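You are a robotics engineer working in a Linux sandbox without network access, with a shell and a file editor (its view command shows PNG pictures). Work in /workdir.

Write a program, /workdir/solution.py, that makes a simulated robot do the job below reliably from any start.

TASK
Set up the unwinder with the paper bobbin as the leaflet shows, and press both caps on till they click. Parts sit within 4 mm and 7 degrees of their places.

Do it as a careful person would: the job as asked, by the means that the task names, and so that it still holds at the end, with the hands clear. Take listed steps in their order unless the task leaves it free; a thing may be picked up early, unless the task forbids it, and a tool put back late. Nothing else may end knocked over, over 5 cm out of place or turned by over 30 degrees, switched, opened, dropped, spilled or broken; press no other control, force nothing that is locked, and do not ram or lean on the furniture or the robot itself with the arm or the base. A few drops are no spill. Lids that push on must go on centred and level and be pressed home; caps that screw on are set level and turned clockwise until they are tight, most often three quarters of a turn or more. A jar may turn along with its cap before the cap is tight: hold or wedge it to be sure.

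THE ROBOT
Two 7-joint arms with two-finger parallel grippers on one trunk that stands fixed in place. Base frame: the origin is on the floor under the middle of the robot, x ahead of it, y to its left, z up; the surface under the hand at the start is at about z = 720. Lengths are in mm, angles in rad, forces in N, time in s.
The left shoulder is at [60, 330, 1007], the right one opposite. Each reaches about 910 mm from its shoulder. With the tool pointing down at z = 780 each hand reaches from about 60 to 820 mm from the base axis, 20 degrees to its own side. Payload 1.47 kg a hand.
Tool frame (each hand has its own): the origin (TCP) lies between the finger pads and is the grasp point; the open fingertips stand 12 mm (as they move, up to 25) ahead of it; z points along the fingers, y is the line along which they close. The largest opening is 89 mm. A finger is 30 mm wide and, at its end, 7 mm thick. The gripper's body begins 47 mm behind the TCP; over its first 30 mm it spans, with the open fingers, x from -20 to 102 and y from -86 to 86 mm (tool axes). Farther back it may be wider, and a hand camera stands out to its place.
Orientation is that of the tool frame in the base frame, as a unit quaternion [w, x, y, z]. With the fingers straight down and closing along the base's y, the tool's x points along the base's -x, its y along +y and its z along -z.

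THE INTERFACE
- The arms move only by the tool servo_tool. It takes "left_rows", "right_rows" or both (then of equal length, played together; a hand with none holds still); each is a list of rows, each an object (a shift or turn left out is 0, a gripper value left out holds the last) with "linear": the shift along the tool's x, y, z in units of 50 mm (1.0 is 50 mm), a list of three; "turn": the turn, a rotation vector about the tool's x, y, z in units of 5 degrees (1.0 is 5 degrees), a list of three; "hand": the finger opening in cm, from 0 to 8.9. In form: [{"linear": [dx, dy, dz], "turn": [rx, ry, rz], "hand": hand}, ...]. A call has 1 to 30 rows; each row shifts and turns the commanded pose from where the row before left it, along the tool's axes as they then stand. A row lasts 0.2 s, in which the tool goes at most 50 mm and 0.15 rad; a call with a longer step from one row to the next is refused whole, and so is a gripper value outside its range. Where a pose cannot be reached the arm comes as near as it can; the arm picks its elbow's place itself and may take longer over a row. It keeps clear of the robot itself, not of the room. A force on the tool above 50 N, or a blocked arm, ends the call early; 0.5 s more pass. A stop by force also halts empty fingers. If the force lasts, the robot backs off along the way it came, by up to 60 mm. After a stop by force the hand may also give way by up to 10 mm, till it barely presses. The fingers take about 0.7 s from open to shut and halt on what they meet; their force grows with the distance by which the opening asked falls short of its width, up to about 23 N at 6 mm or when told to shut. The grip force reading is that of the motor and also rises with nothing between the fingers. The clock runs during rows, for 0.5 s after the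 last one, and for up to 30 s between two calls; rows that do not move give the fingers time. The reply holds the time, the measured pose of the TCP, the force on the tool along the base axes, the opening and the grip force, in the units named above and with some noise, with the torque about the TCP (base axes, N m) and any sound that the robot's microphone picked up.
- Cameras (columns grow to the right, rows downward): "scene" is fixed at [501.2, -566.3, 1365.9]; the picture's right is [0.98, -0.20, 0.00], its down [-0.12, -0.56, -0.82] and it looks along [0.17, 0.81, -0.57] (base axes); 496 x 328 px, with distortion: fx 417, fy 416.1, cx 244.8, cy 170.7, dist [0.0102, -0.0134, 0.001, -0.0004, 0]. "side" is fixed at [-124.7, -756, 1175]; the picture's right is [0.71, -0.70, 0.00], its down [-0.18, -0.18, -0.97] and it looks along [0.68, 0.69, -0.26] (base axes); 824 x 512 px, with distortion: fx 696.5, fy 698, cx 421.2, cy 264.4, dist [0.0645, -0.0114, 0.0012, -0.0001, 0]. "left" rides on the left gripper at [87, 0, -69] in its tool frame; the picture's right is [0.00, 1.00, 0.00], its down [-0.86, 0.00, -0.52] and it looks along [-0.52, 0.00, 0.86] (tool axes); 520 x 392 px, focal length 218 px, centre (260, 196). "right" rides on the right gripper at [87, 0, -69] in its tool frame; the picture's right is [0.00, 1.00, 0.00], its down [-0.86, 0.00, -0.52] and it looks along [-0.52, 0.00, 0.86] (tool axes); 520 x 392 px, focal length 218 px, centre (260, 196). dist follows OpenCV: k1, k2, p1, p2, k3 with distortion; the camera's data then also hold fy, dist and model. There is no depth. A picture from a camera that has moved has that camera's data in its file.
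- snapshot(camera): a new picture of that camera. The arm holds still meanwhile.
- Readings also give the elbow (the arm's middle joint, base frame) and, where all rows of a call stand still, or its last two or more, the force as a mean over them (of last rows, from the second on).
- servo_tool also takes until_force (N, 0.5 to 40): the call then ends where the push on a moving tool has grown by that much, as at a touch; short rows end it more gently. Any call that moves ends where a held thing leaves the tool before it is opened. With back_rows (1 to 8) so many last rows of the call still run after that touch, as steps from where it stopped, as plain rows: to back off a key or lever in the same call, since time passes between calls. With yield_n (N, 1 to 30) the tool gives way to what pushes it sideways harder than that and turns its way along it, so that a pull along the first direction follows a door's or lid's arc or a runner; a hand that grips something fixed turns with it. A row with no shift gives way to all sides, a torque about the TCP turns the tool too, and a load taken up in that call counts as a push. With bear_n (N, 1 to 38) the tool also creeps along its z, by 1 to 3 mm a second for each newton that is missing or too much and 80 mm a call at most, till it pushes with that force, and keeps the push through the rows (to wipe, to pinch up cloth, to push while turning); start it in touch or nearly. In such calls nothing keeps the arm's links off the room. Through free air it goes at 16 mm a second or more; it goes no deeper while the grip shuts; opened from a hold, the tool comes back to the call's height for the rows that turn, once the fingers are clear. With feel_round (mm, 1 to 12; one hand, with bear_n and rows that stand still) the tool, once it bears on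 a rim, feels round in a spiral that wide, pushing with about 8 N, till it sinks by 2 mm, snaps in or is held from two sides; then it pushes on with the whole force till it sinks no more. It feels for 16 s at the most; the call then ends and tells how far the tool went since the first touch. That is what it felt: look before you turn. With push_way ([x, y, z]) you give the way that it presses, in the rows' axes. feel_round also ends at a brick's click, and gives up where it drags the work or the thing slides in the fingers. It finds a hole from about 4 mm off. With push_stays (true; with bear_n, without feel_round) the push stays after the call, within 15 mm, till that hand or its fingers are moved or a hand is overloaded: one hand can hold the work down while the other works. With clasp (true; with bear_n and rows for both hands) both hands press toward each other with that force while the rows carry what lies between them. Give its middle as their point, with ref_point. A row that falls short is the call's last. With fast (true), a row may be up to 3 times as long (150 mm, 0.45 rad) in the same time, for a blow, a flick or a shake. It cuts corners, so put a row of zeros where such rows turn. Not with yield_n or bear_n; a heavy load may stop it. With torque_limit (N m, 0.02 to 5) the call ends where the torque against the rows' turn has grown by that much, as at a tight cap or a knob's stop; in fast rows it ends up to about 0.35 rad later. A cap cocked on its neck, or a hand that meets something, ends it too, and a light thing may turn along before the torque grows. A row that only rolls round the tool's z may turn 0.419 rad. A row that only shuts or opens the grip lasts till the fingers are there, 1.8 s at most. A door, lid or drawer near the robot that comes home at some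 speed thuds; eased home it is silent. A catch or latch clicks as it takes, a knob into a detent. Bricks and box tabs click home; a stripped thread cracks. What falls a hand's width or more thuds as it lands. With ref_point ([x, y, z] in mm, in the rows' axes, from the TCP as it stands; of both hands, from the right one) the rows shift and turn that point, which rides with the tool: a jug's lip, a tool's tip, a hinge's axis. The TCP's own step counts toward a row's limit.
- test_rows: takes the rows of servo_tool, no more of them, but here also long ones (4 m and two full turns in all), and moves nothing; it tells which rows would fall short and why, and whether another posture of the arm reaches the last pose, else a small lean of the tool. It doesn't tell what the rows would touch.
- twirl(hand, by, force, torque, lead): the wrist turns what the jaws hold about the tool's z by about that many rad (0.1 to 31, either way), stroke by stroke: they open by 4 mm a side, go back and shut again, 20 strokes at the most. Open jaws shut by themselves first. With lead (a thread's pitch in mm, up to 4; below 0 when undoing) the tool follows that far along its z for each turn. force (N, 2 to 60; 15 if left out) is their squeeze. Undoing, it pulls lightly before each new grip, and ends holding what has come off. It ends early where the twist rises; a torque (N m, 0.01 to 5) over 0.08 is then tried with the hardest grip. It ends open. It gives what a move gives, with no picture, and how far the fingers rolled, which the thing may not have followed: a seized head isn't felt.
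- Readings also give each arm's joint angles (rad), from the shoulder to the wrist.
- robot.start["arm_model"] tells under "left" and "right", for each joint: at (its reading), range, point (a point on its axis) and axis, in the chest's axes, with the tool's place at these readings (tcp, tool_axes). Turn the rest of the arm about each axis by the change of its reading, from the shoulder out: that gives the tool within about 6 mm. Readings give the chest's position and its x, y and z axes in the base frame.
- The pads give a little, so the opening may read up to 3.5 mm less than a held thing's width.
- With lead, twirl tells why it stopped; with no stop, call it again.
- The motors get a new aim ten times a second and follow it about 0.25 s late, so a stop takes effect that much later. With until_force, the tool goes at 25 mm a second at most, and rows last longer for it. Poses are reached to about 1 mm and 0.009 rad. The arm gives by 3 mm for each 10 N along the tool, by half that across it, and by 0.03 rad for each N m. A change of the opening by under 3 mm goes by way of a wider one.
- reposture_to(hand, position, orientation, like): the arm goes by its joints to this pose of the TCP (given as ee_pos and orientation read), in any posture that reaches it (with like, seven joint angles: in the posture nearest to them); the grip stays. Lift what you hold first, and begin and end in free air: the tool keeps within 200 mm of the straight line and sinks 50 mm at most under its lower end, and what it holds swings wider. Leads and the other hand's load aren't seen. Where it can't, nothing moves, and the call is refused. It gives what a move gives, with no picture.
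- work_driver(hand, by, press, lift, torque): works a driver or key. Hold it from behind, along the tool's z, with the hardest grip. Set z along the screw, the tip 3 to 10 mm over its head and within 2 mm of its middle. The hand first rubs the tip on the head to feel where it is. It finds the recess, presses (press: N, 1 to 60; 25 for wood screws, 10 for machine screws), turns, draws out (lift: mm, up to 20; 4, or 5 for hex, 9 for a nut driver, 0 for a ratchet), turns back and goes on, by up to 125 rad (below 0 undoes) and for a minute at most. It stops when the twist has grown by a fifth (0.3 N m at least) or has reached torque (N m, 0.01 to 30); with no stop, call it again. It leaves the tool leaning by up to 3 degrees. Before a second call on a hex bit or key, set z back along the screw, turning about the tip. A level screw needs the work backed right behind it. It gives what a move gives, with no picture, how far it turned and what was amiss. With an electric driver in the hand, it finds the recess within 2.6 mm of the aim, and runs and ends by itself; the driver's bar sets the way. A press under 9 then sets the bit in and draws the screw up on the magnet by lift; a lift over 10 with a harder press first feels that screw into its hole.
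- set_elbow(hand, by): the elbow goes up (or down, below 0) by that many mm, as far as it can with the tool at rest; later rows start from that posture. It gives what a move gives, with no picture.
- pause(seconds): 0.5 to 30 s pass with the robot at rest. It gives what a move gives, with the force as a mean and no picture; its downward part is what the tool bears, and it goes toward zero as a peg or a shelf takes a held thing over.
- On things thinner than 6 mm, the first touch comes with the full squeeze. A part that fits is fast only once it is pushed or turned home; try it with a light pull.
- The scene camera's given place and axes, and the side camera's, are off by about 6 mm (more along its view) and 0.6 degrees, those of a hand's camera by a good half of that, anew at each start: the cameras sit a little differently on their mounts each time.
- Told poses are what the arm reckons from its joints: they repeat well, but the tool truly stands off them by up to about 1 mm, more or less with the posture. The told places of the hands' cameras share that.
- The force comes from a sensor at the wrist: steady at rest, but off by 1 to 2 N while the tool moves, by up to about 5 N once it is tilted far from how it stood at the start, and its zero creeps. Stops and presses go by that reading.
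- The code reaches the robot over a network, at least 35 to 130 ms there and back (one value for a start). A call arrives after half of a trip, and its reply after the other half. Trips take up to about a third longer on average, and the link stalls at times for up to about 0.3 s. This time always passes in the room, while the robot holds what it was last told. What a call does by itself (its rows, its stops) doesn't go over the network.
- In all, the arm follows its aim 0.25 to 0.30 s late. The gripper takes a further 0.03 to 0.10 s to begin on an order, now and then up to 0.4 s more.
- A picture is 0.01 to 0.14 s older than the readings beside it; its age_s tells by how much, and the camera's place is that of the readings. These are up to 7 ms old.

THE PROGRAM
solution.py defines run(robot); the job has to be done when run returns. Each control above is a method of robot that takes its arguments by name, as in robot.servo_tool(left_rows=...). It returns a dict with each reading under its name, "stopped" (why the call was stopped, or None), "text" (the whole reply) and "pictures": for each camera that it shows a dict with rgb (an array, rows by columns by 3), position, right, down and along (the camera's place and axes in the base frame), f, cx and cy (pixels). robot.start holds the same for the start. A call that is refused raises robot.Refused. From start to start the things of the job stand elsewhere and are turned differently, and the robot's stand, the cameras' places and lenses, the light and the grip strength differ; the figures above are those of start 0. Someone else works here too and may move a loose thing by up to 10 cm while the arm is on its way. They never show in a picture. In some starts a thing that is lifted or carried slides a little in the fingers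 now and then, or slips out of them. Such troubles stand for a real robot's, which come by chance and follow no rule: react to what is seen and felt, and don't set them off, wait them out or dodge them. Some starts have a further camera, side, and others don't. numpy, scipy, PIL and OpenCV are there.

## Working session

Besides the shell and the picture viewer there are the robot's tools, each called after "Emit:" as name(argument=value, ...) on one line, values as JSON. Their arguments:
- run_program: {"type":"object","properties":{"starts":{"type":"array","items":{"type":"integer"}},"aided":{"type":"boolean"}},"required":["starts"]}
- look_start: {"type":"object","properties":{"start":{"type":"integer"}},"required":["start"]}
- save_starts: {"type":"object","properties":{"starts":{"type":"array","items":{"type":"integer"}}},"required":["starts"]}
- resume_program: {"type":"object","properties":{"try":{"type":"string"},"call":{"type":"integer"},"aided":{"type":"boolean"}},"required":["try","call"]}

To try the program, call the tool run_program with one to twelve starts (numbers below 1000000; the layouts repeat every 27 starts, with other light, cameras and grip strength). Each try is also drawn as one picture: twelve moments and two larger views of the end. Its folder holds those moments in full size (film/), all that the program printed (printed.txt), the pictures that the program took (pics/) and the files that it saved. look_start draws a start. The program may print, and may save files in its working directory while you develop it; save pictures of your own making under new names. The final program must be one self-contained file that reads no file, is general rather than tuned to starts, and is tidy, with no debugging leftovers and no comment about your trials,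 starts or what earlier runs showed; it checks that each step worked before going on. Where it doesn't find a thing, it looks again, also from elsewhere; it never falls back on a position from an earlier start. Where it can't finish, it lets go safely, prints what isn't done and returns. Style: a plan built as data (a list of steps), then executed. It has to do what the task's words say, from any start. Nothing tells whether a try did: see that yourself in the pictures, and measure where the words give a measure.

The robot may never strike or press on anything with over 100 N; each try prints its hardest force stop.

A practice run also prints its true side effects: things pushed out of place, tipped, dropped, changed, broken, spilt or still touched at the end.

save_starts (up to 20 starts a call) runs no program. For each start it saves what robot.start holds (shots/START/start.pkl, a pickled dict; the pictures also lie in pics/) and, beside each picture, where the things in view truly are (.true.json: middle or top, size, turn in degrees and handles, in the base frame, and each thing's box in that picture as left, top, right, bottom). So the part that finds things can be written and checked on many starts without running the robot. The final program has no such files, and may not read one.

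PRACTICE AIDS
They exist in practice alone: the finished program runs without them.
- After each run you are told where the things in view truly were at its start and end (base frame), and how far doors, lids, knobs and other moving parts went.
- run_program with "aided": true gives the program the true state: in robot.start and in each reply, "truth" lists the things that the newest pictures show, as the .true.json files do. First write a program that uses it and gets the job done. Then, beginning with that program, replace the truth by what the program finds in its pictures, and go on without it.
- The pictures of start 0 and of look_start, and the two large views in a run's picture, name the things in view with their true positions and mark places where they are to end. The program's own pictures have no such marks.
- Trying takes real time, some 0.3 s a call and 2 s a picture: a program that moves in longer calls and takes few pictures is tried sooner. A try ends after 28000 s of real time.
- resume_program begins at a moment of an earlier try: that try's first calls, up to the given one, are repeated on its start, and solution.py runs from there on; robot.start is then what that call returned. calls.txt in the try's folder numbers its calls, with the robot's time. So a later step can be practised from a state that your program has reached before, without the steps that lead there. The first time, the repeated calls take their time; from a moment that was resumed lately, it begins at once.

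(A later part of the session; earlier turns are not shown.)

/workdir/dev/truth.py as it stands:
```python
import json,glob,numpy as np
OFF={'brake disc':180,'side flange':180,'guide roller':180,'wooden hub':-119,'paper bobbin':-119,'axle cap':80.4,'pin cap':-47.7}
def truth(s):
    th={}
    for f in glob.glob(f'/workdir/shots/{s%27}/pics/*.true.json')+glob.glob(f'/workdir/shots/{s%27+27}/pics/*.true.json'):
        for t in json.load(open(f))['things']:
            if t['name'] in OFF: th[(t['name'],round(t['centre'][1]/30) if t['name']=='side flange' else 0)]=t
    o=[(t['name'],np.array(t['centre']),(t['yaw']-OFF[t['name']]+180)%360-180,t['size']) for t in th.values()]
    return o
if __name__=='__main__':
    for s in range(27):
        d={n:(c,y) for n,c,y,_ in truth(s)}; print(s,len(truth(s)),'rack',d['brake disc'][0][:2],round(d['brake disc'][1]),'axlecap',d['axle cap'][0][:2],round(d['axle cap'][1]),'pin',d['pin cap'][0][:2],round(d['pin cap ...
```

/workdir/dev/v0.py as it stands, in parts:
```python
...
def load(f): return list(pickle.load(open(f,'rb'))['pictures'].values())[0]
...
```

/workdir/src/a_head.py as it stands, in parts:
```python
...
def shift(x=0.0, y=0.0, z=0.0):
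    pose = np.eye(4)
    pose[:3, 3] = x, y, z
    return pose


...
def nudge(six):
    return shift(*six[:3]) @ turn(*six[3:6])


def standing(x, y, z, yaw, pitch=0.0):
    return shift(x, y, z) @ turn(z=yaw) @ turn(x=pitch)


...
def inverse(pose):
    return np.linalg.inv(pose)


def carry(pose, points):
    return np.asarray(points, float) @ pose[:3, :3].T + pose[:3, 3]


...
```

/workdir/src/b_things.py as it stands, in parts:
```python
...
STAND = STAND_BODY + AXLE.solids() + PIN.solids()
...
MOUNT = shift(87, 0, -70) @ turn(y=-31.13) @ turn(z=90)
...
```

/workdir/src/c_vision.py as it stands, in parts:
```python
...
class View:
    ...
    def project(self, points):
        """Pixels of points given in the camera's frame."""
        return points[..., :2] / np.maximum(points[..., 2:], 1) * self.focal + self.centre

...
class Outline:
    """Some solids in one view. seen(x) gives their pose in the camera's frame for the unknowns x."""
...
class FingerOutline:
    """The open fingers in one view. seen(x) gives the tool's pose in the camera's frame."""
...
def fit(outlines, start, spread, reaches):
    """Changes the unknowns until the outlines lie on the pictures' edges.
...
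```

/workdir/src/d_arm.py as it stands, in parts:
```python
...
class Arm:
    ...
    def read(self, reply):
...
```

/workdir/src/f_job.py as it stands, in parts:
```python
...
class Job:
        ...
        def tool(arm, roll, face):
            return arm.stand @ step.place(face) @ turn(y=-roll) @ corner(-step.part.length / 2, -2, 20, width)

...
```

```bash
cd /workdir; cat > dev/sv.py <<'EOF'
# sv.py out scale cols run n n n ...  (views of a run)
import sys,pickle,glob
from PIL import Image,ImageDraw
out,sc,cols,run=sys.argv[1],float(sys.argv[2]),int(sys.argv[3]),sys.argv[4]
ims=[]
for a in sys.argv[5:]:
    if not a.isdigit(): run=a; continue
    d=pickle.load(open(sorted(glob.glob(f'/workdir/runs/{run}'))[0]+'/v%03d.pkl'%int(a),'rb'))
    im=Image.fromarray(d['pic']['rgb']); im=im.resize((int(im.width*sc),int(im.height*sc)),Image.BICUBIC); ImageDraw.Draw(im).text((4,4),a,fill=(255,255,0)); ims.append(im)
w=ims[0].width;h=ims[0].height
W=Image.new('RGB',(w*cols,h*((len(ims)+cols-1)//cols)))
for i,im in enumerate(ims): W.paste(im,(i%cols*w,i//cols*h))
W.save(out)
EOF
python3 dev/sv.py m1.png 1 2 015_start23 6 7 8 9
```

```text
(no output)
```

View /workdir/m1.png

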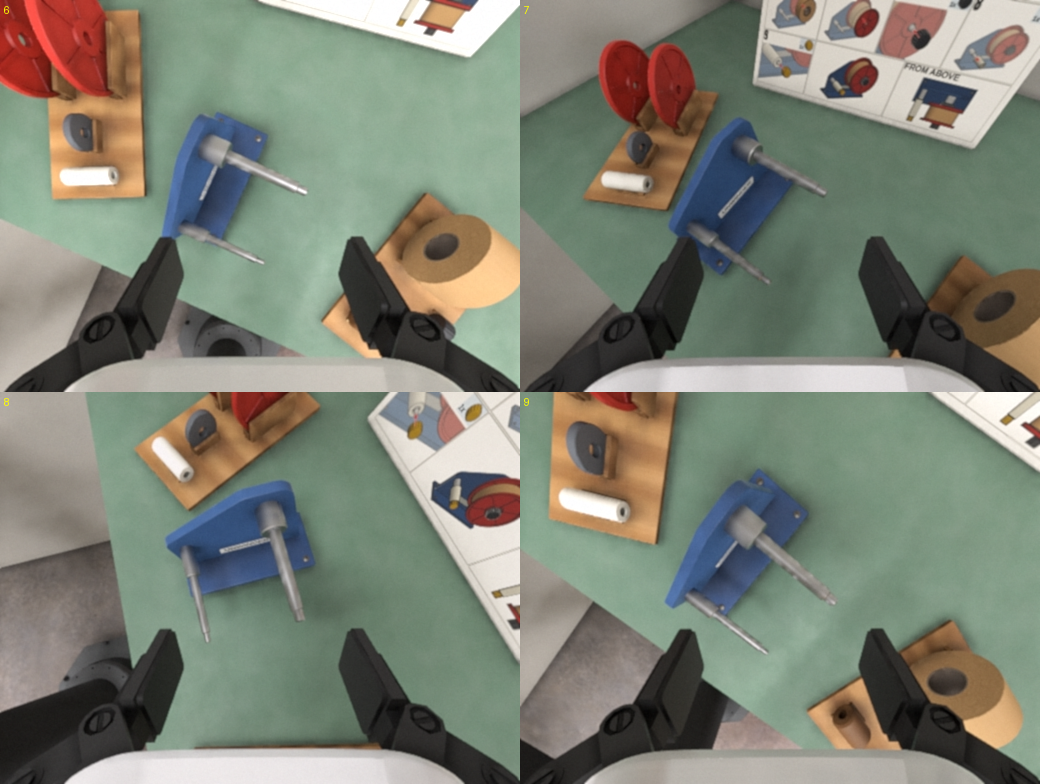

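```bash
cd /workdir; cat > /tmp/c.py <<'EOF'
exec(open('/workdir/dev/lib.py').read())
def cal(views,place,spread,reaches=(16, 16, 12, 8, 6, 4, 3, 2, 2, 2),fing=True):
    outlines = []
    for view in views:
        if fing: outlines.append(FingerOutline(view, lambda x: inverse(MOUNT @ nudge(x[4:]))))
        outlines.append(Outline(view, STAND, "blue", lambda x, tool=view.tool: inverse(tool @ MOUNT @ nudge(x[4:])) @ standing(*x[:4])))
    return fit(outlines, np.r_[place, np.zeros(6)], spread,reaches)
for run,sy in (('015_start23',205.7),('015_start25',205.7),('015_start11',205.7),('015_start0',155.7)):
    vs=[view(run,n) for n in (6,7,8,9)]
    print(run,[v.focal for v in vs][0],vs[0].centre)
    for sp in (0.12,1):
        for fing in (True,False):
            x,sh=cal(vs,(705,sy,720,0),(30, 30, 0.4, 10, 2, 2, 3, sp,sp,sp),fing=fing); print('  ',sp,fing,x-np.r_[705,sy,720,np.zeros(7)],round(sh,2))
EOF
python3 /tmp/c.py; grep -n "view" runs/015_start24/log.txt | awk '$2>505 && $2<570 || $2>798 && $2<826' | tr '\n' ' '
```

```text
015_start23 218.1 [259.5 195.5]
   0.12 True [ 0.45  2.11  0.85  0.02 -0.47 -0.59 -6.    0.24 -0.1   0.06] 0.61
   0.12 False [-1.18  3.97 -1.88  0.33 -3.74 -1.99 -3.25  0.05  0.21 -0.13] 0.64
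   1 True [-2.15  4.55 -1.62  1.93 -2.98 -1.81 -3.58  0.1   0.09 -1.73] 0.68
   1 False [-4.29  5.63 -1.5   4.07 -3.2  -0.79 -4.15  0.32  0.04 -3.87] 0.73
015_start25 218.1 [259.5 195.5]
   0.12 True [ 0.59  0.13  0.38  0.12 -1.03 -0.21  5.54  0.31 -0.51 -0.13] 0.84
   0.12 False [-0.59  0.57 -0.7  -0.07 -3.39  0.08  7.05  0.24 -0.28  0.09] 0.91
   1 True [ 0.6   0.29  0.37  0.1  -0.85 -0.12  5.51  0.36 -0.59 -0.12] 0.85
   1 False [-0.27  0.46 -0.57 -0.43 -3.21  0.23  6.83  0.29 -0.31  0.42] 0.92
015_start11 218.1 [259.5 195.5]
   0.12 True [ 1.39  0.21  0.66 -0.04  0.61 -3.39 -0.2   0.03  0.03  0.06] 0.9
   0.12 False [ 1.31  0.5   0.67  0.32  0.55 -4.2  -0.13 -0.1   0.05 -0.25] 0.9
   1 True [ 1.41  0.21  0.66 -0.07  0.62 -3.38 -0.21  0.04  0.03  0.07] 0.9
   1 False [ 0.53  1.03  0.74  1.37  0.53 -4.35 -0.17 -0.11  0.02 -1.31] 0.92
015_start0 218.1 [259.5 195.5]
   0.12 True [ 0.33  1.67  0.99  0.02 -0.33 -4.92 -5.51  0.05  0.   -0.1 ] 0.92
   0.12 False [ 1.11  1.58  1.07  0.08  0.14 -6.1  -5.47 -0.08  0.03 -0.15] 0.93
   1 True [ 0.34  1.69  0.98  0.04 -0.37 -4.9  -5.52  0.06  0.01 -0.12] 0.93
   1 False [ 0.85  1.73  0.98  0.43  0.21 -6.18 -5.39 -0.1  -0.   -0.5 ] 0.94
383: 505.8    view 59 387: 509.5    view 60 391: 516.0    view 61 395: 524.5    view 62 399: 530.8    view 63 404: 542.4    view 64 406: 544.3    view 65 415: 555.5    view 66 422: 567.9    view 67 611: 798.8    view 83 615: 802.5    view 84 619: 809.2    view 85 623: 817.7    view 86 627: 824.1    view 87 
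```

```bash
cd /workdir; cat >> /tmp/c.py <<'EOF'
print()
for run,sy in (('015_start23',205.7),('012_start23',205.7),('015_start25',205.7),('015_start0',155.7)):
    vs=[view(run,n) for n in (6,7,8,9)]
    x,sh=cal(vs,(705,sy,720,0),(30, 30, 0.4, 10, 2, 2, 3, .12,.12,.12)); M=MOUNT@nudge(x[4:])
    for v in vs:
        S=standing(705,sy,720,0)
        o=Outline(v,STAND,'blue',lambda x,t=v.tool: inverse(t@M)@S@shift(0,-40,80)@nudge(x)@shift(0,40,-80))
        y,s=fit([o],np.zeros(6),(10,10,10,3,3,3),(8,6,4,3,2,2,2))
        f=FingerOutline(v,lambda x: inverse(M@nudge(x))); z,s2=fit([f],np.zeros(6),(2,2,3,.12,.12,.12),(3,2,2))
        print(run,v.tool[:3,3],y,round(s,2),'fing',z[:3],round(s2,2))
EOF
python3 /tmp/c.py | tail -17; dev/lg 015_start23 24 38 | cut -c1-100; grep -h "\. r" runs/015_start23/log.txt | sed -n 1,12p | sed 's/.* j //'
cat > dev/crop.py <<'EOF'
# crop.py out run name size n n n : crops round the true part
exec(open('/workdir/dev/lib.py').read())
out,run,name,half=sys.argv[1],sys.argv[2],sys.argv[3],float(sys.argv[4]); ims=[]
for a in sys.argv[5:]:
    if not a.isdigit(): run=a; continue
    v=view(run,int(a)); t=v.d['truth']; t=t['things'] if isinstance(t,dict) else t
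    c=[x for x in t if x['name']==name]
    if not c: continue
    p=carry(inverse(v.camera),c[0]['centre']); u=v.project(p); r=half*v.focal/p[2]
    im=Image.fromarray(v.rgb).transform((200,200),Image.EXTENT,(u[0]-r,u[1]-r,u[0]+r,u[1]+r),Image.BICUBIC); ims.append(np.array(im)); cv2.putText(ims[-1],a,(3,14),0,.5,(255,0,255))
cols=min(6,len(ims)); ims+= [ims[0]*0]*(-len(ims)%cols)
Image.fromarray(np.vstack([np.hstack(ims[i:i+cols]) for i in range(0,len(ims),cols)])).save(out)
EOF
python3 dev/crop.py m1.png 015_start24 "pin cap" 22 60 61 62 63 64 65 66 67 84 85 86 87
```

```text
015_start23 [648.3 146.6 925.7] [-0.54  2.71 -1.25  0.04 -0.09  0.18] 0.9 fing [ 0.03  0.02 -0.04] 1.0
015_start23 [609.6 112.3 890.3] [-1.97  4.31 -1.79  0.47 -0.02  0.51] 0.93 fing [ 0.08  0.15 -0.01] 1.0
015_start23 [666.8 109.  903. ] [0.81 1.75 1.43 0.61 0.23 0.09] 0.9 fing [0.01 0.12 0.05] 1.0
015_start23 [666.5 149.3 904.9] [ 0.41  0.82 -0.19  0.19 -0.04 -0.07] 0.93 fing [-0.05 -0.   -0.09] 0.98
012_start23 [648.3 146.4 925.6] [-0.62  2.65 -1.12  0.12 -0.06  0.21] 0.93 fing [0.04 0.03 0.  ] 1.0
012_start23 [609.6 111.7 890.7] [-1.48  4.04 -1.78  0.27  0.    0.32] 0.92 fing [ 0.06  0.17 -0.02] 1.0
012_start23 [666.5 108.9 902.4] [1.13 1.62 1.17 0.54 0.03 0.03] 0.92 fing [0.01 0.12 0.04] 1.0
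012_start23 [666.2 149.8 905.5] [ 0.94  0.93  0.74  0.12 -0.07 -0.1 ] 0.92 fing [-0.06  0.01 -0.06] 0.98
015_start25 [647.7 146.5 925.5] [ 0.66 -0.13 -0.31  0.13  0.24  0.06] 0.92 fing [ 0.01 -0.01 -0.19] 1.0
015_start25 [608.9 111.6 890.1] [ 0.53 -0.53 -0.49  0.45  0.22  0.37] 0.95 fing [ 0.04  0.05 -0.18] 1.0
015_start25 [666.  108.3 903.2] [0.85 0.08 1.44 0.47 0.19 0.17] 0.91 fing [ 0.06  0.04 -0.16] 1.0
015_start25 [666.7 149.8 906. ] [1.   0.01 0.97 0.12 0.18 0.14] 0.94 fing [ 0.   -0.06 -0.23] 0.95
015_start0 [647.7  96.3 926.1] [ 0.41  1.58  0.97  0.13 -0.12  0.01] 0.95 fing [0.03 0.04 0.03] 0.92
015_start0 [609.6  61.6 890.4] [ 0.14  1.08  1.45  0.6  -0.07  0.17] 0.97 fing [0.04 0.03 0.01] 1.0
015_start0 [666.4  58.3 902.9] [0.5  0.96 0.62 0.79 0.1  0.04] 0.93 fing [0.01 0.05 0.  ] 1.0
015_start0 [666.1 100.4 906. ] [ 0.11  1.72  1.21  0.06 -0.08  0.06] 0.97 fing [0.02 0.   0.  ] 0.98
  25.0    . l [ 400.   456.8 1059.8] F [-0.8  0.6 -0.4] w 88.8  
  26.2    . l [ 400.2  456.7 1059.9] F [-1.   0.4 -0.5] w 88.8  
  28.6    . r [649.  146.8 979.7] F [-0.1  0.7 -0.4] w 88.8  
  30.0    . r [648.3 146.6 925.7] F [ 0.   0.8 -0.4] w 88.8  
  30.0    view 6
  32.2    . r [609.6 112.3 890.3] F [-0.1  1.2 -0.5] w 88.8  
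  32.2    view 7
  34.8    . r [666.8 109.  903. ] F [ 0.   0.4 -0.3] w 88.8  
  34.8    view 8
  37.1    . r [666.5 149.3 904.9] F [-0.3  0.7 -0.7] w 88.8  
  37.1    view 9
  37.1 stand right [705.4 207.8 720.9   0. ] [-0.5 -0.6 -6. ] 0.62
[ 0.1  0.4  0.6  1.4 -0.3  1.4 -2.4]  
[-0.  -0.7  0.   2.5  0.   1.1 -0. ]  
[-0.  -0.7  0.   2.5  0.   1.1 -0. ]  
[ 0.8  0.7 -0.1  1.2 -0.1  0.7  0.4]  
[ 0.8  0.7 -0.1  1.3 -0.1  0.6  0.4]  
[ 1.1  0.7 -0.5  2.  -0.2 -0.5  0.5]  
[-0.2  1.2  1.2  1.4 -0.8  0.7 -0.5]  
[ 0.3  1.1  0.8  0.9 -0.8  1.1  0.3]  
[ 0.3  1.   0.9  0.9 -0.8  1.2  0.2]  
[ 0.6  0.2 -0.1  2.  -0.4  0.6  0.8]  
[ 0.6  0.2 -0.1  2.  -0.4  0.6  0.8]  
[ 0.  -0.7 -0.   2.5  0.   1.1  0. ]  
```

View /workdir/m1.png

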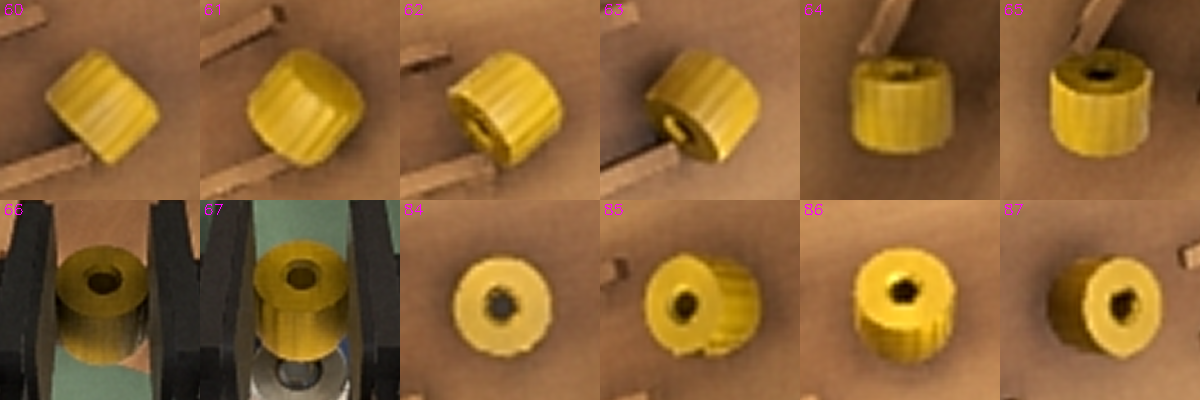

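```bash
cd /workdir; for s in 2 13; do W=175 dev/lg 015_start$s | grep -v "route\|seated\|stand\| enter\|slide\|snap\|in hand\|gripped" | awk '$1>56' | grep -B1 -A4 "TROUBLE it [isn]" | grep -v "^--" | cut -c1-165; echo; done; grep "view" runs/015_start2/log.txt | awk '$1>590 && $1<690' | tr -s ' \n' ' ';  grep "view" runs/015_start13/log.txt | awk '$1>540 && $1<640' | tr -s ' \n' ' '; ls runs/013_start6/*.pkl | tail -1;  ls runs/013_start9/*.pkl | tail -1
```

```text
  82.5    . l [692.8  11.2 871.9] F [-0.1 -0.8  0.9] w 0.0  heard: thud
  82.5 TROUBLE it is not between the fingers
 101.2   cand brake disc (([707.6,  12.4, 747.9,   2.2,  -0. ]), 0.51) (([611.5, 112.1, 747.9, -90. ,   0. ]), 0.0) (([ 726.3,  130. ,  742.8, -117. ,   50. ]), 0.0)
 126.4 examine brake disc 4 [707.5  11.4 743.9   0.1  -0. ] 0.57 true [-0.5 -0.4  0.1] 90 
 138.1 hover brake disc left [  0.  -25.    0.1] 25 [707.5  11.5 743.9   0.6  -0. ] [ 0.   0.1 -0.1] [0.2 0.  0.5] 0.51 true [-0.4 -0.5  0.3]
 187.6 hover side flange left [-11.6 -22.2 -27.6] 25 [760.  307.7 787.6 -27.9   0. ] [-0.  -0.2 -0.1] [-0.1  0.  -0.3] 0.57 true [ 0.4 -0.6  0.2]
 239.3 hover wooden hub right [  0.   0. -84.] 25 [661.9 -65.1 745.7   6.   -0. ] [-0.4 -1.5 -0. ] [-0.  -0.   0.1] 0.4 true [-0.8  1.2  0.3]
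 266.5 TROUBLE it sticks on the shaft
 276.2 down [ 1.2 -0.1  2.5] [-0.5 -0.2  0.5]
 301.0   cand wooden hub (([ 661.3,  -59.4,  753.7, -178.4,   47.2]), 0.49)
 328.4 examine wooden hub 4 [662.9 -64.  745.5   5.6  -0. ] 0.56 true [ 0.1 -0.   0.5] 90 
 341.1 hover wooden hub right [-0.  -0.  95.6] 25 [662.8 -63.5 745.7   4.7   0. ] [-0.1  0.5  0.2] [-0.   0.  -0.9] 0.36 true [-0.2  0.5  0.3]
 467.6    . l [ 749.1  309.5 1020.1] F [-1.4  0.3  0.4] w 0.0 stopped in row 11 (left hand): the held thing left the tool; the commanded pose is now the measured one
 467.6 TROUBLE it slipped out of the fingers
 470.4 not arrived [ 0.6 -5.3  2.8] [ 0.2 -0.4 -0.6]
 485.5   cand side flange (([670.8,  89.4, 783.9,   0.6,  -0. ]), 0.03) (([726.5,  97.5, 783.9,  -5. ,   0. ]), 0.0)
 491.6   cand side flange (([797.2, 368.5, 783.9, -28.3,  -0. ]), 0.76)
 515.6 examine side flange 4 [795.  367.9 787.3 -27.9   0. ] 0.67 true [-0.   0.1 -0.3] 90 
 593.2    . r [ 724.7 -150.4  756. ] F [0.1 0.5 0.2] w 0.0 stopped in row 1 (right hand): the held thing left the tool; the commanded pose is now the measured one 
 593.2 TROUBLE it slipped out of the fingers
 594.4    . r [ 725.2 -150.5  756.7] F [1.2 0.3 2.3] w 33.2 stopped in row 1 (right hand): the force on the tool passed its limit at 50 N (the readings are from afte
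 613.1   cand axle cap (([699.6, -59.3, 740.5,  11.3,  25.6]), 0.75)
 632.6 examine axle cap 3 [699.  -61.4 742.8   6.4  -0. ] 0.67 true [0.1 0.4 0.2] 90 [-0.0, 0.02, -0.0]
 644.7 hover axle cap right [  5.    0.6 -83.6] 25 [698.9 -60.1 741.3   7.    4.7] [-0.1  1.3 -1.4] [4.7 0.  0.6] 0.41 true [ 0.  -0.7  1.7]

  78.3    . l [690.7  10.2 870.7] F [ 0.5 -0.9  0.1] w 0.0  heard: thud
  78.3 TROUBLE it is not between the fingers
  95.9   cand brake disc (([705.9,  10.8, 747.9,   1.5,  -0. ]), 0.28) (([609.3, 113. , 747.9, -90. ,   0. ]), 0.0) (([726.9, 130.3, 742.8, -90. ,  50. ]), 0.0)
 119.4 examine brake disc 4 [706.3   9.7 743.9  -0.7  -0. ] 0.53 true [-0.3 -0.7  0.1] 90 
 130.6 hover brake disc left [ -0.3 -25.   -0.7] 25 [706.2   9.5 743.9  -0.8  -0. ] [-0.1 -0.2 -0. ] [-0.1  0.  -0.1] 0.55 true [-0.2 -0.5  0.2]
 142.7    . l [666.7  10.1 805.2] F [ 0.5 -1.3  0.5] w 0.0 stopped in row 1 (left hand): the held thing left the tool; the commanded pose is now the measured one 
 142.7 TROUBLE it slipped out of the fingers
 160.6   cand brake disc (([737.2,   9.7, 747.9,  -1.6,  -0. ]), 0.53) (([609.3, 113. , 747.9,  81. ,   0. ]), 0.0) (([726.9, 130.3, 742.8, -90. ,  50. ]), 0.0)
 179.1 examine brake disc 3 [737.9   8.8 744.   -0.3   0. ] 0.48 true [-0.9  0.2  0. ] 90 
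 189.0 hover brake disc left [ -0.2 -45.   -0.3] 25 [737.8   8.8 743.9  -1.5  -0. ] [-0.1 -0.  -0.1] [-0.9  0.  -0.9] 0.49 true [-0.5  0.1  0.6]
 196.7 TROUBLE the fingers met something on their way to it
 255.7 hover side flange left [  2.3 -24.9   5.2] 25 [755.8 249.9 787.7   5.2   0. ] [ 0.4  0.  -0. ] [0. 0. 0.] 0.51 true [-1.   0.1 -0.3]
 267.3 TROUBLE it is not between the fingers
 285.1   cand side flange (([759.7, 248.5, 783.9,   5.7,  -0. ]), 0.6) (([771. , 254.8, 728.7,  94. ,  85.4]), 0.22) (([749.8, 317.8, 783.9,   5. ,   0. ]), 0.0)
 307.2 examine side flange 4 [757.4 250.4 787.5   5.3  -0. ] 0.58 true [-0.5 -0.4  0.5] 90 
 321.5 hover side flange left [  1.4 -14.9   5.3] 25 [757.8 251.1 788.5   4.9   0.8] [0.4 0.7 1. ] [ 0.6 -0.  -0.6] 0.48 true [-1.  -1.  -0.2]
 356.6 not arrived [-0.  -6.   0.5] [ 0.8  0.  -0.2]
 482.7 hover side flange left [  2.4 -24.9   5.4] 25 [749.3 320.  787.8   5.1   0. ] [-0.6  0.7  0.1] [-0.2  0.  -0.3] 0.5 true [-0.2  0.1  0.3]
 515.1 TROUBLE it sticks on the shaft
 518.5    . l [677.   25.7 890.3] F [ 3.7 -1.9 -4.8] w 9.2 stopped in row 3 (left hand): the force on the tool passed its limit at 50 N (the readings are from after 
 534.9 push [-0.9  0.5 -1.1]
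 550.0 hover axle cap right [  -0.     0.  -100.8] 25 [ 682.1 -234.1  742.8  -10.7    0. ] [-0.1  0.2  0. ] [0. 0. 0.] 0.0 true [ 4.1 85.4 -0.8]
 550.0 TROUBLE it is no longer where it was seen
 569.0   cand axle cap (([ 702.6, -151.1,  740.7,  -11.9,    5.4]), 0.84)
 594.4 examine axle cap 4 [ 701.7 -151.8  742.8  -10.1    0. ] 0.74 true [ 0.1  0.8 -0.8] 90 [-0.0, 0.02, 0.0, 0.04]
 605.8 hover axle cap right [   0.    -0.  -100.1] 25 [ 701.5 -150.7  742.8  -11.5    0. ] [-0.2  1.1 -0. ] [ 0.  -0.  -1.4] 0.69 true [ 0.5 -0.2 -0.8]
 647.9 hover guide roller left [  0.    0.  -84.6] 25 [602.8 271.3 739.8   5.1  -0. ] [-0.1  0.1 -0.1] [-0.   0.  -0.2] 0.89 true [ 0.1 -0.3  0.2]

 596.1 view 76 603.0 view 77 608.4 view 78 613.1 view 79 617.1 view 80 623.9 view 81 632.6 view 82 642.6 view 83 644.7 view 84 657.2 view 85 660.4 view 86 682.1 view 87  548.1 view 72 550.0 view 73 552.0 view 74 558.0 view 75 563.0 view 76 569.0 view 77 572.8 view 78 579.1 view 79 587.7 view 80 594.4 view 81 603.9 view 82 605.8 view 83 617.4 view 84 621.2 view 85 634.9 view 86 runs/013_start6/v035.pkl
runs/013_start9/v035.pkl
```

```bash
cd /workdir && ls && wc -l src/*.py && cat src/a_head.py src/b_things.py
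```

```text
all.txt
build.py
dev
m1.png
m2.png
m3.png
pics
runs
shots
solution.py
src
src_012
start0
  164 src/a_head.py
  117 src/b_things.py
  380 src/c_vision.py
  193 src/d_arm.py
  314 src/e_plan.py
  457 src/f_job.py
 1625 total
"""Sets up the paper unwinder as its leaflet shows.

The hand cameras find the stand and the parts by fitting their known outlines to the pictures.
Each part is picked from its tray, measured in the fingers and slid on to its shaft by feel.
Lengths are in mm, forces in N, angles in degrees; poses are 4 x 4 matrices.
"""
import math
from contextlib import suppress
from dataclasses import dataclass, replace
from functools import cached_property, lru_cache
from itertools import islice, product

import cv2
import numpy as np
from scipy.spatial import ConvexHull
from scipy.spatial.transform import Rotation

TABLE = 720.0
TRAY = 727.8


class Trouble(Exception):
    """A step cannot be carried on as it was begun."""


class Lost(Trouble):
    """The part is no longer in the fingers."""


class GiveUp(Exception):
    """Trying again would not help."""


# ---------------------------------------------------------------- poses and shapes

def shift(x=0.0, y=0.0, z=0.0):
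    pose = np.eye(4)
    pose[:3, 3] = x, y, z
    return pose


def turn(x=0.0, y=0.0, z=0.0):
    """The turn by a rotation vector."""
    pose = np.eye(4)
    pose[:3, :3] = cv2.Rodrigues(np.radians(np.array([x, y, z], float)))[0]
    return pose


def nudge(six):
    return shift(*six[:3]) @ turn(*six[3:6])


def standing(x, y, z, yaw, pitch=0.0):
    return shift(x, y, z) @ turn(z=yaw) @ turn(x=pitch)


def place_of(pose):
    """Where a pose is, with the yaw and the pitch of its y axis."""
    x, y, z = pose[:3, 1]
    return np.r_[pose[:3, 3], np.degrees([math.atan2(-x, y), math.atan2(z, math.hypot(x, y))])]


def aligned(pose, other):
    """The pose with the same place and y line that is turned least from the other."""
    axis = other[:3, :3].T @ pose[:3, 1]
    _, _, _, yaw, pitch = place_of(np.outer(np.r_[axis * np.sign(axis[1]), 0], np.ones(4)))
    return shift(*(pose - other)[:3, 3]) @ other @ standing(0, 0, 0, yaw, pitch)


def inverse(pose):
    return np.linalg.inv(pose)


def carry(pose, points):
    return np.asarray(points, float) @ pose[:3, :3].T + pose[:3, 3]


def turn_between(a, b):
    """The rotation vector, in a's axes, that turns a into b."""
    return Rotation.from_matrix(a[:3, :3].T @ b[:3, :3]).as_rotvec(degrees=True)


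def apart(a, b):
    return float(np.linalg.norm(a[:3, 3] - b[:3, 3]))


def between(start, goal, step):
    """Poses at most a step and 7 degrees apart on the straight line after start, up to goal."""
    spin = turn_between(start, goal)
    count = max(1, math.ceil(apart(start, goal) / step), math.ceil(np.linalg.norm(spin) / 7))
    return [shift(*(goal - start)[:3, 3] * share) @ start @ turn(*spin * share)
            for share in np.arange(1, count + 1) / count]


class Solid:
    """The convex hull of some points."""

    def __init__(self, points, shiny=False):
        self.points = np.asarray(points, float)
        self.shiny = shiny
        self.middle = self.points.mean(0)
        self.reach = np.linalg.norm(self.points - self.middle, axis=1).max()
        hull = ConvexHull(self.points)
        faces = hull.equations
        self.planes = np.unique(faces.round(5), axis=0)
        edges = np.array([(*np.delete(corners, k), i, j) for i, corners in enumerate(hull.simplices)
                          for k, j in enumerate(hull.neighbors[i])
                          if i < j and faces[i, :3] @ faces[j, :3] < 1 - 1e-7])
        self.ends = self.points[edges[:, :2]]
        self.sides = faces[edges[:, 2:]]

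    def outline(self, eye):
        """The ends of the edges that make up the outline as seen from eye."""
        facing = self.sides @ np.r_[eye, 1] > 0
        return self.ends[facing[:, 0] != facing[:, 1]]

    def hides(self, eye, points, margin):
        rays, middle = points - eye, self.middle - eye
        if not (np.linalg.norm(np.cross(rays, middle), axis=1) < (self.reach + 2) * np.linalg.norm(rays, axis=1)).any():
            return np.zeros(len(points), bool)
        slope = rays @ self.planes[:, :3].T
        share = (margin - self.planes @ np.r_[eye, 1]) / np.where(slope == 0, 1e-9, slope)
        enters = np.where(slope < 0, share, -np.inf).max(1)
        leaves = np.where(slope >= 0, share, np.inf).min(1)
        return (enters < leaves) & (enters < 1) & (leaves > 0)

    def distance(self, points):
        """About how far the points lie outside; below zero for those inside."""
        return (points @ self.planes[:, :3].T + self.planes[:, 3]).max(1)

    @cached_property
    def skin(self):
        """Points along all edges."""
        points = [np.linspace(a, b, int(np.linalg.norm(b - a) / 8) + 2) for a, b in self.ends]
        return np.unique(np.concatenate(points).round(3), axis=0)


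def rod(x, z, y0, y1, radius, bevel=0.5, shiny=False):
    """A cylinder along y with bevelled ends."""
    angles = (np.arange(48) + 0.5) * np.pi / 24
    rings = [(y0, radius - bevel), (y0 + bevel, radius), (y1 - bevel, radius), (y1, radius - bevel)]
    return Solid([(x + 1.0014 * r * np.cos(a), y, z + 1.0014 * r * np.sin(a)) for y, r in rings for a in angles],
                 shiny)


def slab(corners, y0, y1):
    return Solid([(x, y, z) for y in (y0, y1) for x, z in corners])


def box(x0, x1, y0, y1, z0, z1):
    return slab([(x0, z0), (x1, z0), (x1, z1), (x0, z1)], y0, y1)


def gap(solids, pose, obstacles):
    """About the least distance between solids at a pose and (solid, pose) obstacles; 50 if it is more."""
    least = 50.0
    for other, place in obstacles:
        across = inverse(place) @ pose
        for solid in solids:
            corners = carry(across, solid.points)
            if np.r_[corners.min(0) - other.points.max(0), other.points.min(0) - corners.max(0)].max() < least:
                least = min(least, other.distance(carry(across, solid.skin)).min(),
                            solid.distance(carry(inverse(across), other.skin)).min())
    return least


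# ---------------------------------------------------------------- the things
# The stand's frame: its origin is on the table under the shoulder of the axle, y runs along the
# shafts toward the upright, z is up. A part's frame: its middle, with y along its bore.

@dataclass(frozen=True)
class Shaft:
    x: float
    z: float
    collar_radius: float
    radius: float
    stub_radius: float
    shoulder: float     # y where the collar ends
    step: float         # y where the thin end begins
    tip: float

    def solids(self):
        return [rod(self.x, self.z, self.shoulder, 23.9, self.collar_radius, shiny=True),
                rod(self.x, self.z, self.step, self.shoulder, self.radius, shiny=True),
                rod(self.x, self.z, self.tip, self.step, self.stub_radius, shiny=True)]


AXLE = Shaft(0.0, 105.0, 12.85, 5.9, 4.3, 0.0, -74.2, -84.8)
PIN = Shaft(-92.5, 61.8, 7.8, 4.25, 2.7, -9.4, -72.2, -82.4)
STAND_BODY = [box(-115.4, 59.7, -21.1, 58.6, 0, 6.5),
              slab([(-111.5, 6.5), (50.3, 6.5), (23.5, 119.7), (14.2, 129.2), (-22.1, 129.5), (-108.7, 80.1)],
                   23.9, 33.5)]
STAND = STAND_BODY + AXLE.solids() + PIN.solids()


class Part:
    """A round part with a bore along its axis. A cap's bore is open toward +y only."""

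    def __init__(self, name, colour, diameter, length, bore, bevel, cap=False):
        self.name, self.colour, self.radius, self.length = name, colour, diameter / 2, length
        self.bore, self.cap = bore, cap
        self.solid = rod(0, 0, -length / 2, length / 2, self.radius, bevel)
        self.filling = np.array([(r * math.cos(angle), y * length, r * math.sin(angle))
                                 for r in self.radius * np.array([0.35, 0.6, 0.85]) for y in (-0.38, -0.13, 0.13, 0.38)
                                 for angle in np.arange(0, 6.2, 0.35)])

    def height(self, pitch):
        """How far its middle is above its lowest point."""
        return self.radius * math.cos(math.radians(pitch)) + self.length / 2 * abs(math.sin(math.radians(pitch)))


DISC = Part("brake disc", "grey", 47.8, 9, 13, 0.7)
FLANGE = Part("side flange", "red", 119.8, 9, 13, 0.7)
HUB = Part("wooden hub", "brown", 35.9, 45, 13, 2.0)
BOBBIN = Part("paper bobbin", "tan", 100.3, 44, 37, 0.3)
AXLE_CAP = Part("axle cap", "black", 30, 18, 9, 0.4, cap=True)
ROLLER = Part("guide roller", "white", 24.2, 62.2, 10, 0.5)
PIN_CAP = Part("pin cap", "yellow", 21, 16, 6, 0.4, cap=True)

# Colours as log(red / green), log(blue / green) and log(green), less those of the table: mean, spread.
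COLOURS = {
    "green": ((0.0, 0.0, -0.05), (0.04, 0.04, 0.25)),
    "wood": ((0.48, -0.25, -0.10), (0.035, 0.035, 0.2)),
    "blue": ((-0.25, 0.55, -0.55), (0.2, 0.17, 0.5)),
    "red": ((1.15, 0.0, -0.9), (0.22, 0.15, 0.5)),
    "grey": ((0.17, 0.18, -0.5), (0.05, 0.06, 0.3)),
    "black": ((0.18, 0.18, -0.9), (0.07, 0.08, 0.45)),
    "white": ((0.18, 0.12, 0.45), (0.05, 0.06, 0.22)),
    "tan": ((0.39, -0.20, 0.15), (0.035, 0.04, 0.2)),
    "brown": ((0.49, -0.14, -0.38), (0.05, 0.05, 0.2)),
    "yellow": ((0.31, -0.85, 0.25), (0.1, 0.28, 0.3)),
}
ALIKE = {"grey": "black", "black": "grey"}


# ---------------------------------------------------------------- the gripper, in the tool's frame

OPEN = 89.0
MOUNT = shift(87, 0, -70) @ turn(y=-31.13) @ turn(z=90)


def fingertip(width):
    """How far the fingertips stand ahead of the tool point: they swing forward as they close."""
    return math.sqrt(55 ** 2 - (width / 2 - 9) ** 2) - 30.0


@lru_cache
def fingers(width):
    tip, y = fingertip(width), width / 2
    solids = []
    for side in (-1, 1):
        link = [(y + 2, tip - 46), (y + 11, tip - 37), (y + 20, tip - 42), (y + 36, tip - 60), (11, -76), (45, -91)]
        solids += [box(-16, 16, side * y, side * (y + 7), tip - 42, tip),
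                   box(-9, 9, side * (y + 6), side * (y + 11.5), tip - 45, tip - 13),
                   Solid([(x, side * a, b) for x in (-18, 18) for a, b in link])]
    return solids


PALM = [Solid([(a * x, b * y, z) for a in (-1, 1) for b in (-1, 1)
               for x, y, z in ((22, 38, -47), (24, 52, -77), (38, 52, -110), (38, 52, -250))])]
BODY = PALM + [box(68, 106, -20, 20, -100, -52), box(-62, -30, -25, 25, -140, -90)]


def hand_points(width):
    return np.concatenate([solid.points for solid in fingers(width) + BODY])


def lowest(tool, width):
    return carry(tool, hand_points(width))[:, 2].min()


def finger_marks(width):
    """Points on clean edges of the open fingers, with the way along each edge and the way out of it."""
    y = width / 2
    edges = [((12, y, 10.0), (-12, y, 10.0), (0, -1, 1), 8),
             ((-13.8, y, 6), (-13.8, y, -16), (-1, -1, 0), 10),
             ((16.5, y + 3.2, 8.85), (16.5, y + 5.6, 8.85), (1, 0, 1), 4),
             ((16.5, y + 6.86, 6), (16.5, y + 6.86, -4), (1, 1, 0), 8)]
    marks = [np.array([point, np.subtract(b, a) / 20, np.multiply(out, 0.3)]) * (1, side, 1)
             for side in (-1, 1) for a, b, out, count in edges for point in np.linspace(a, b, count)]
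    return np.array(marks).transpose(1, 0, 2)
```

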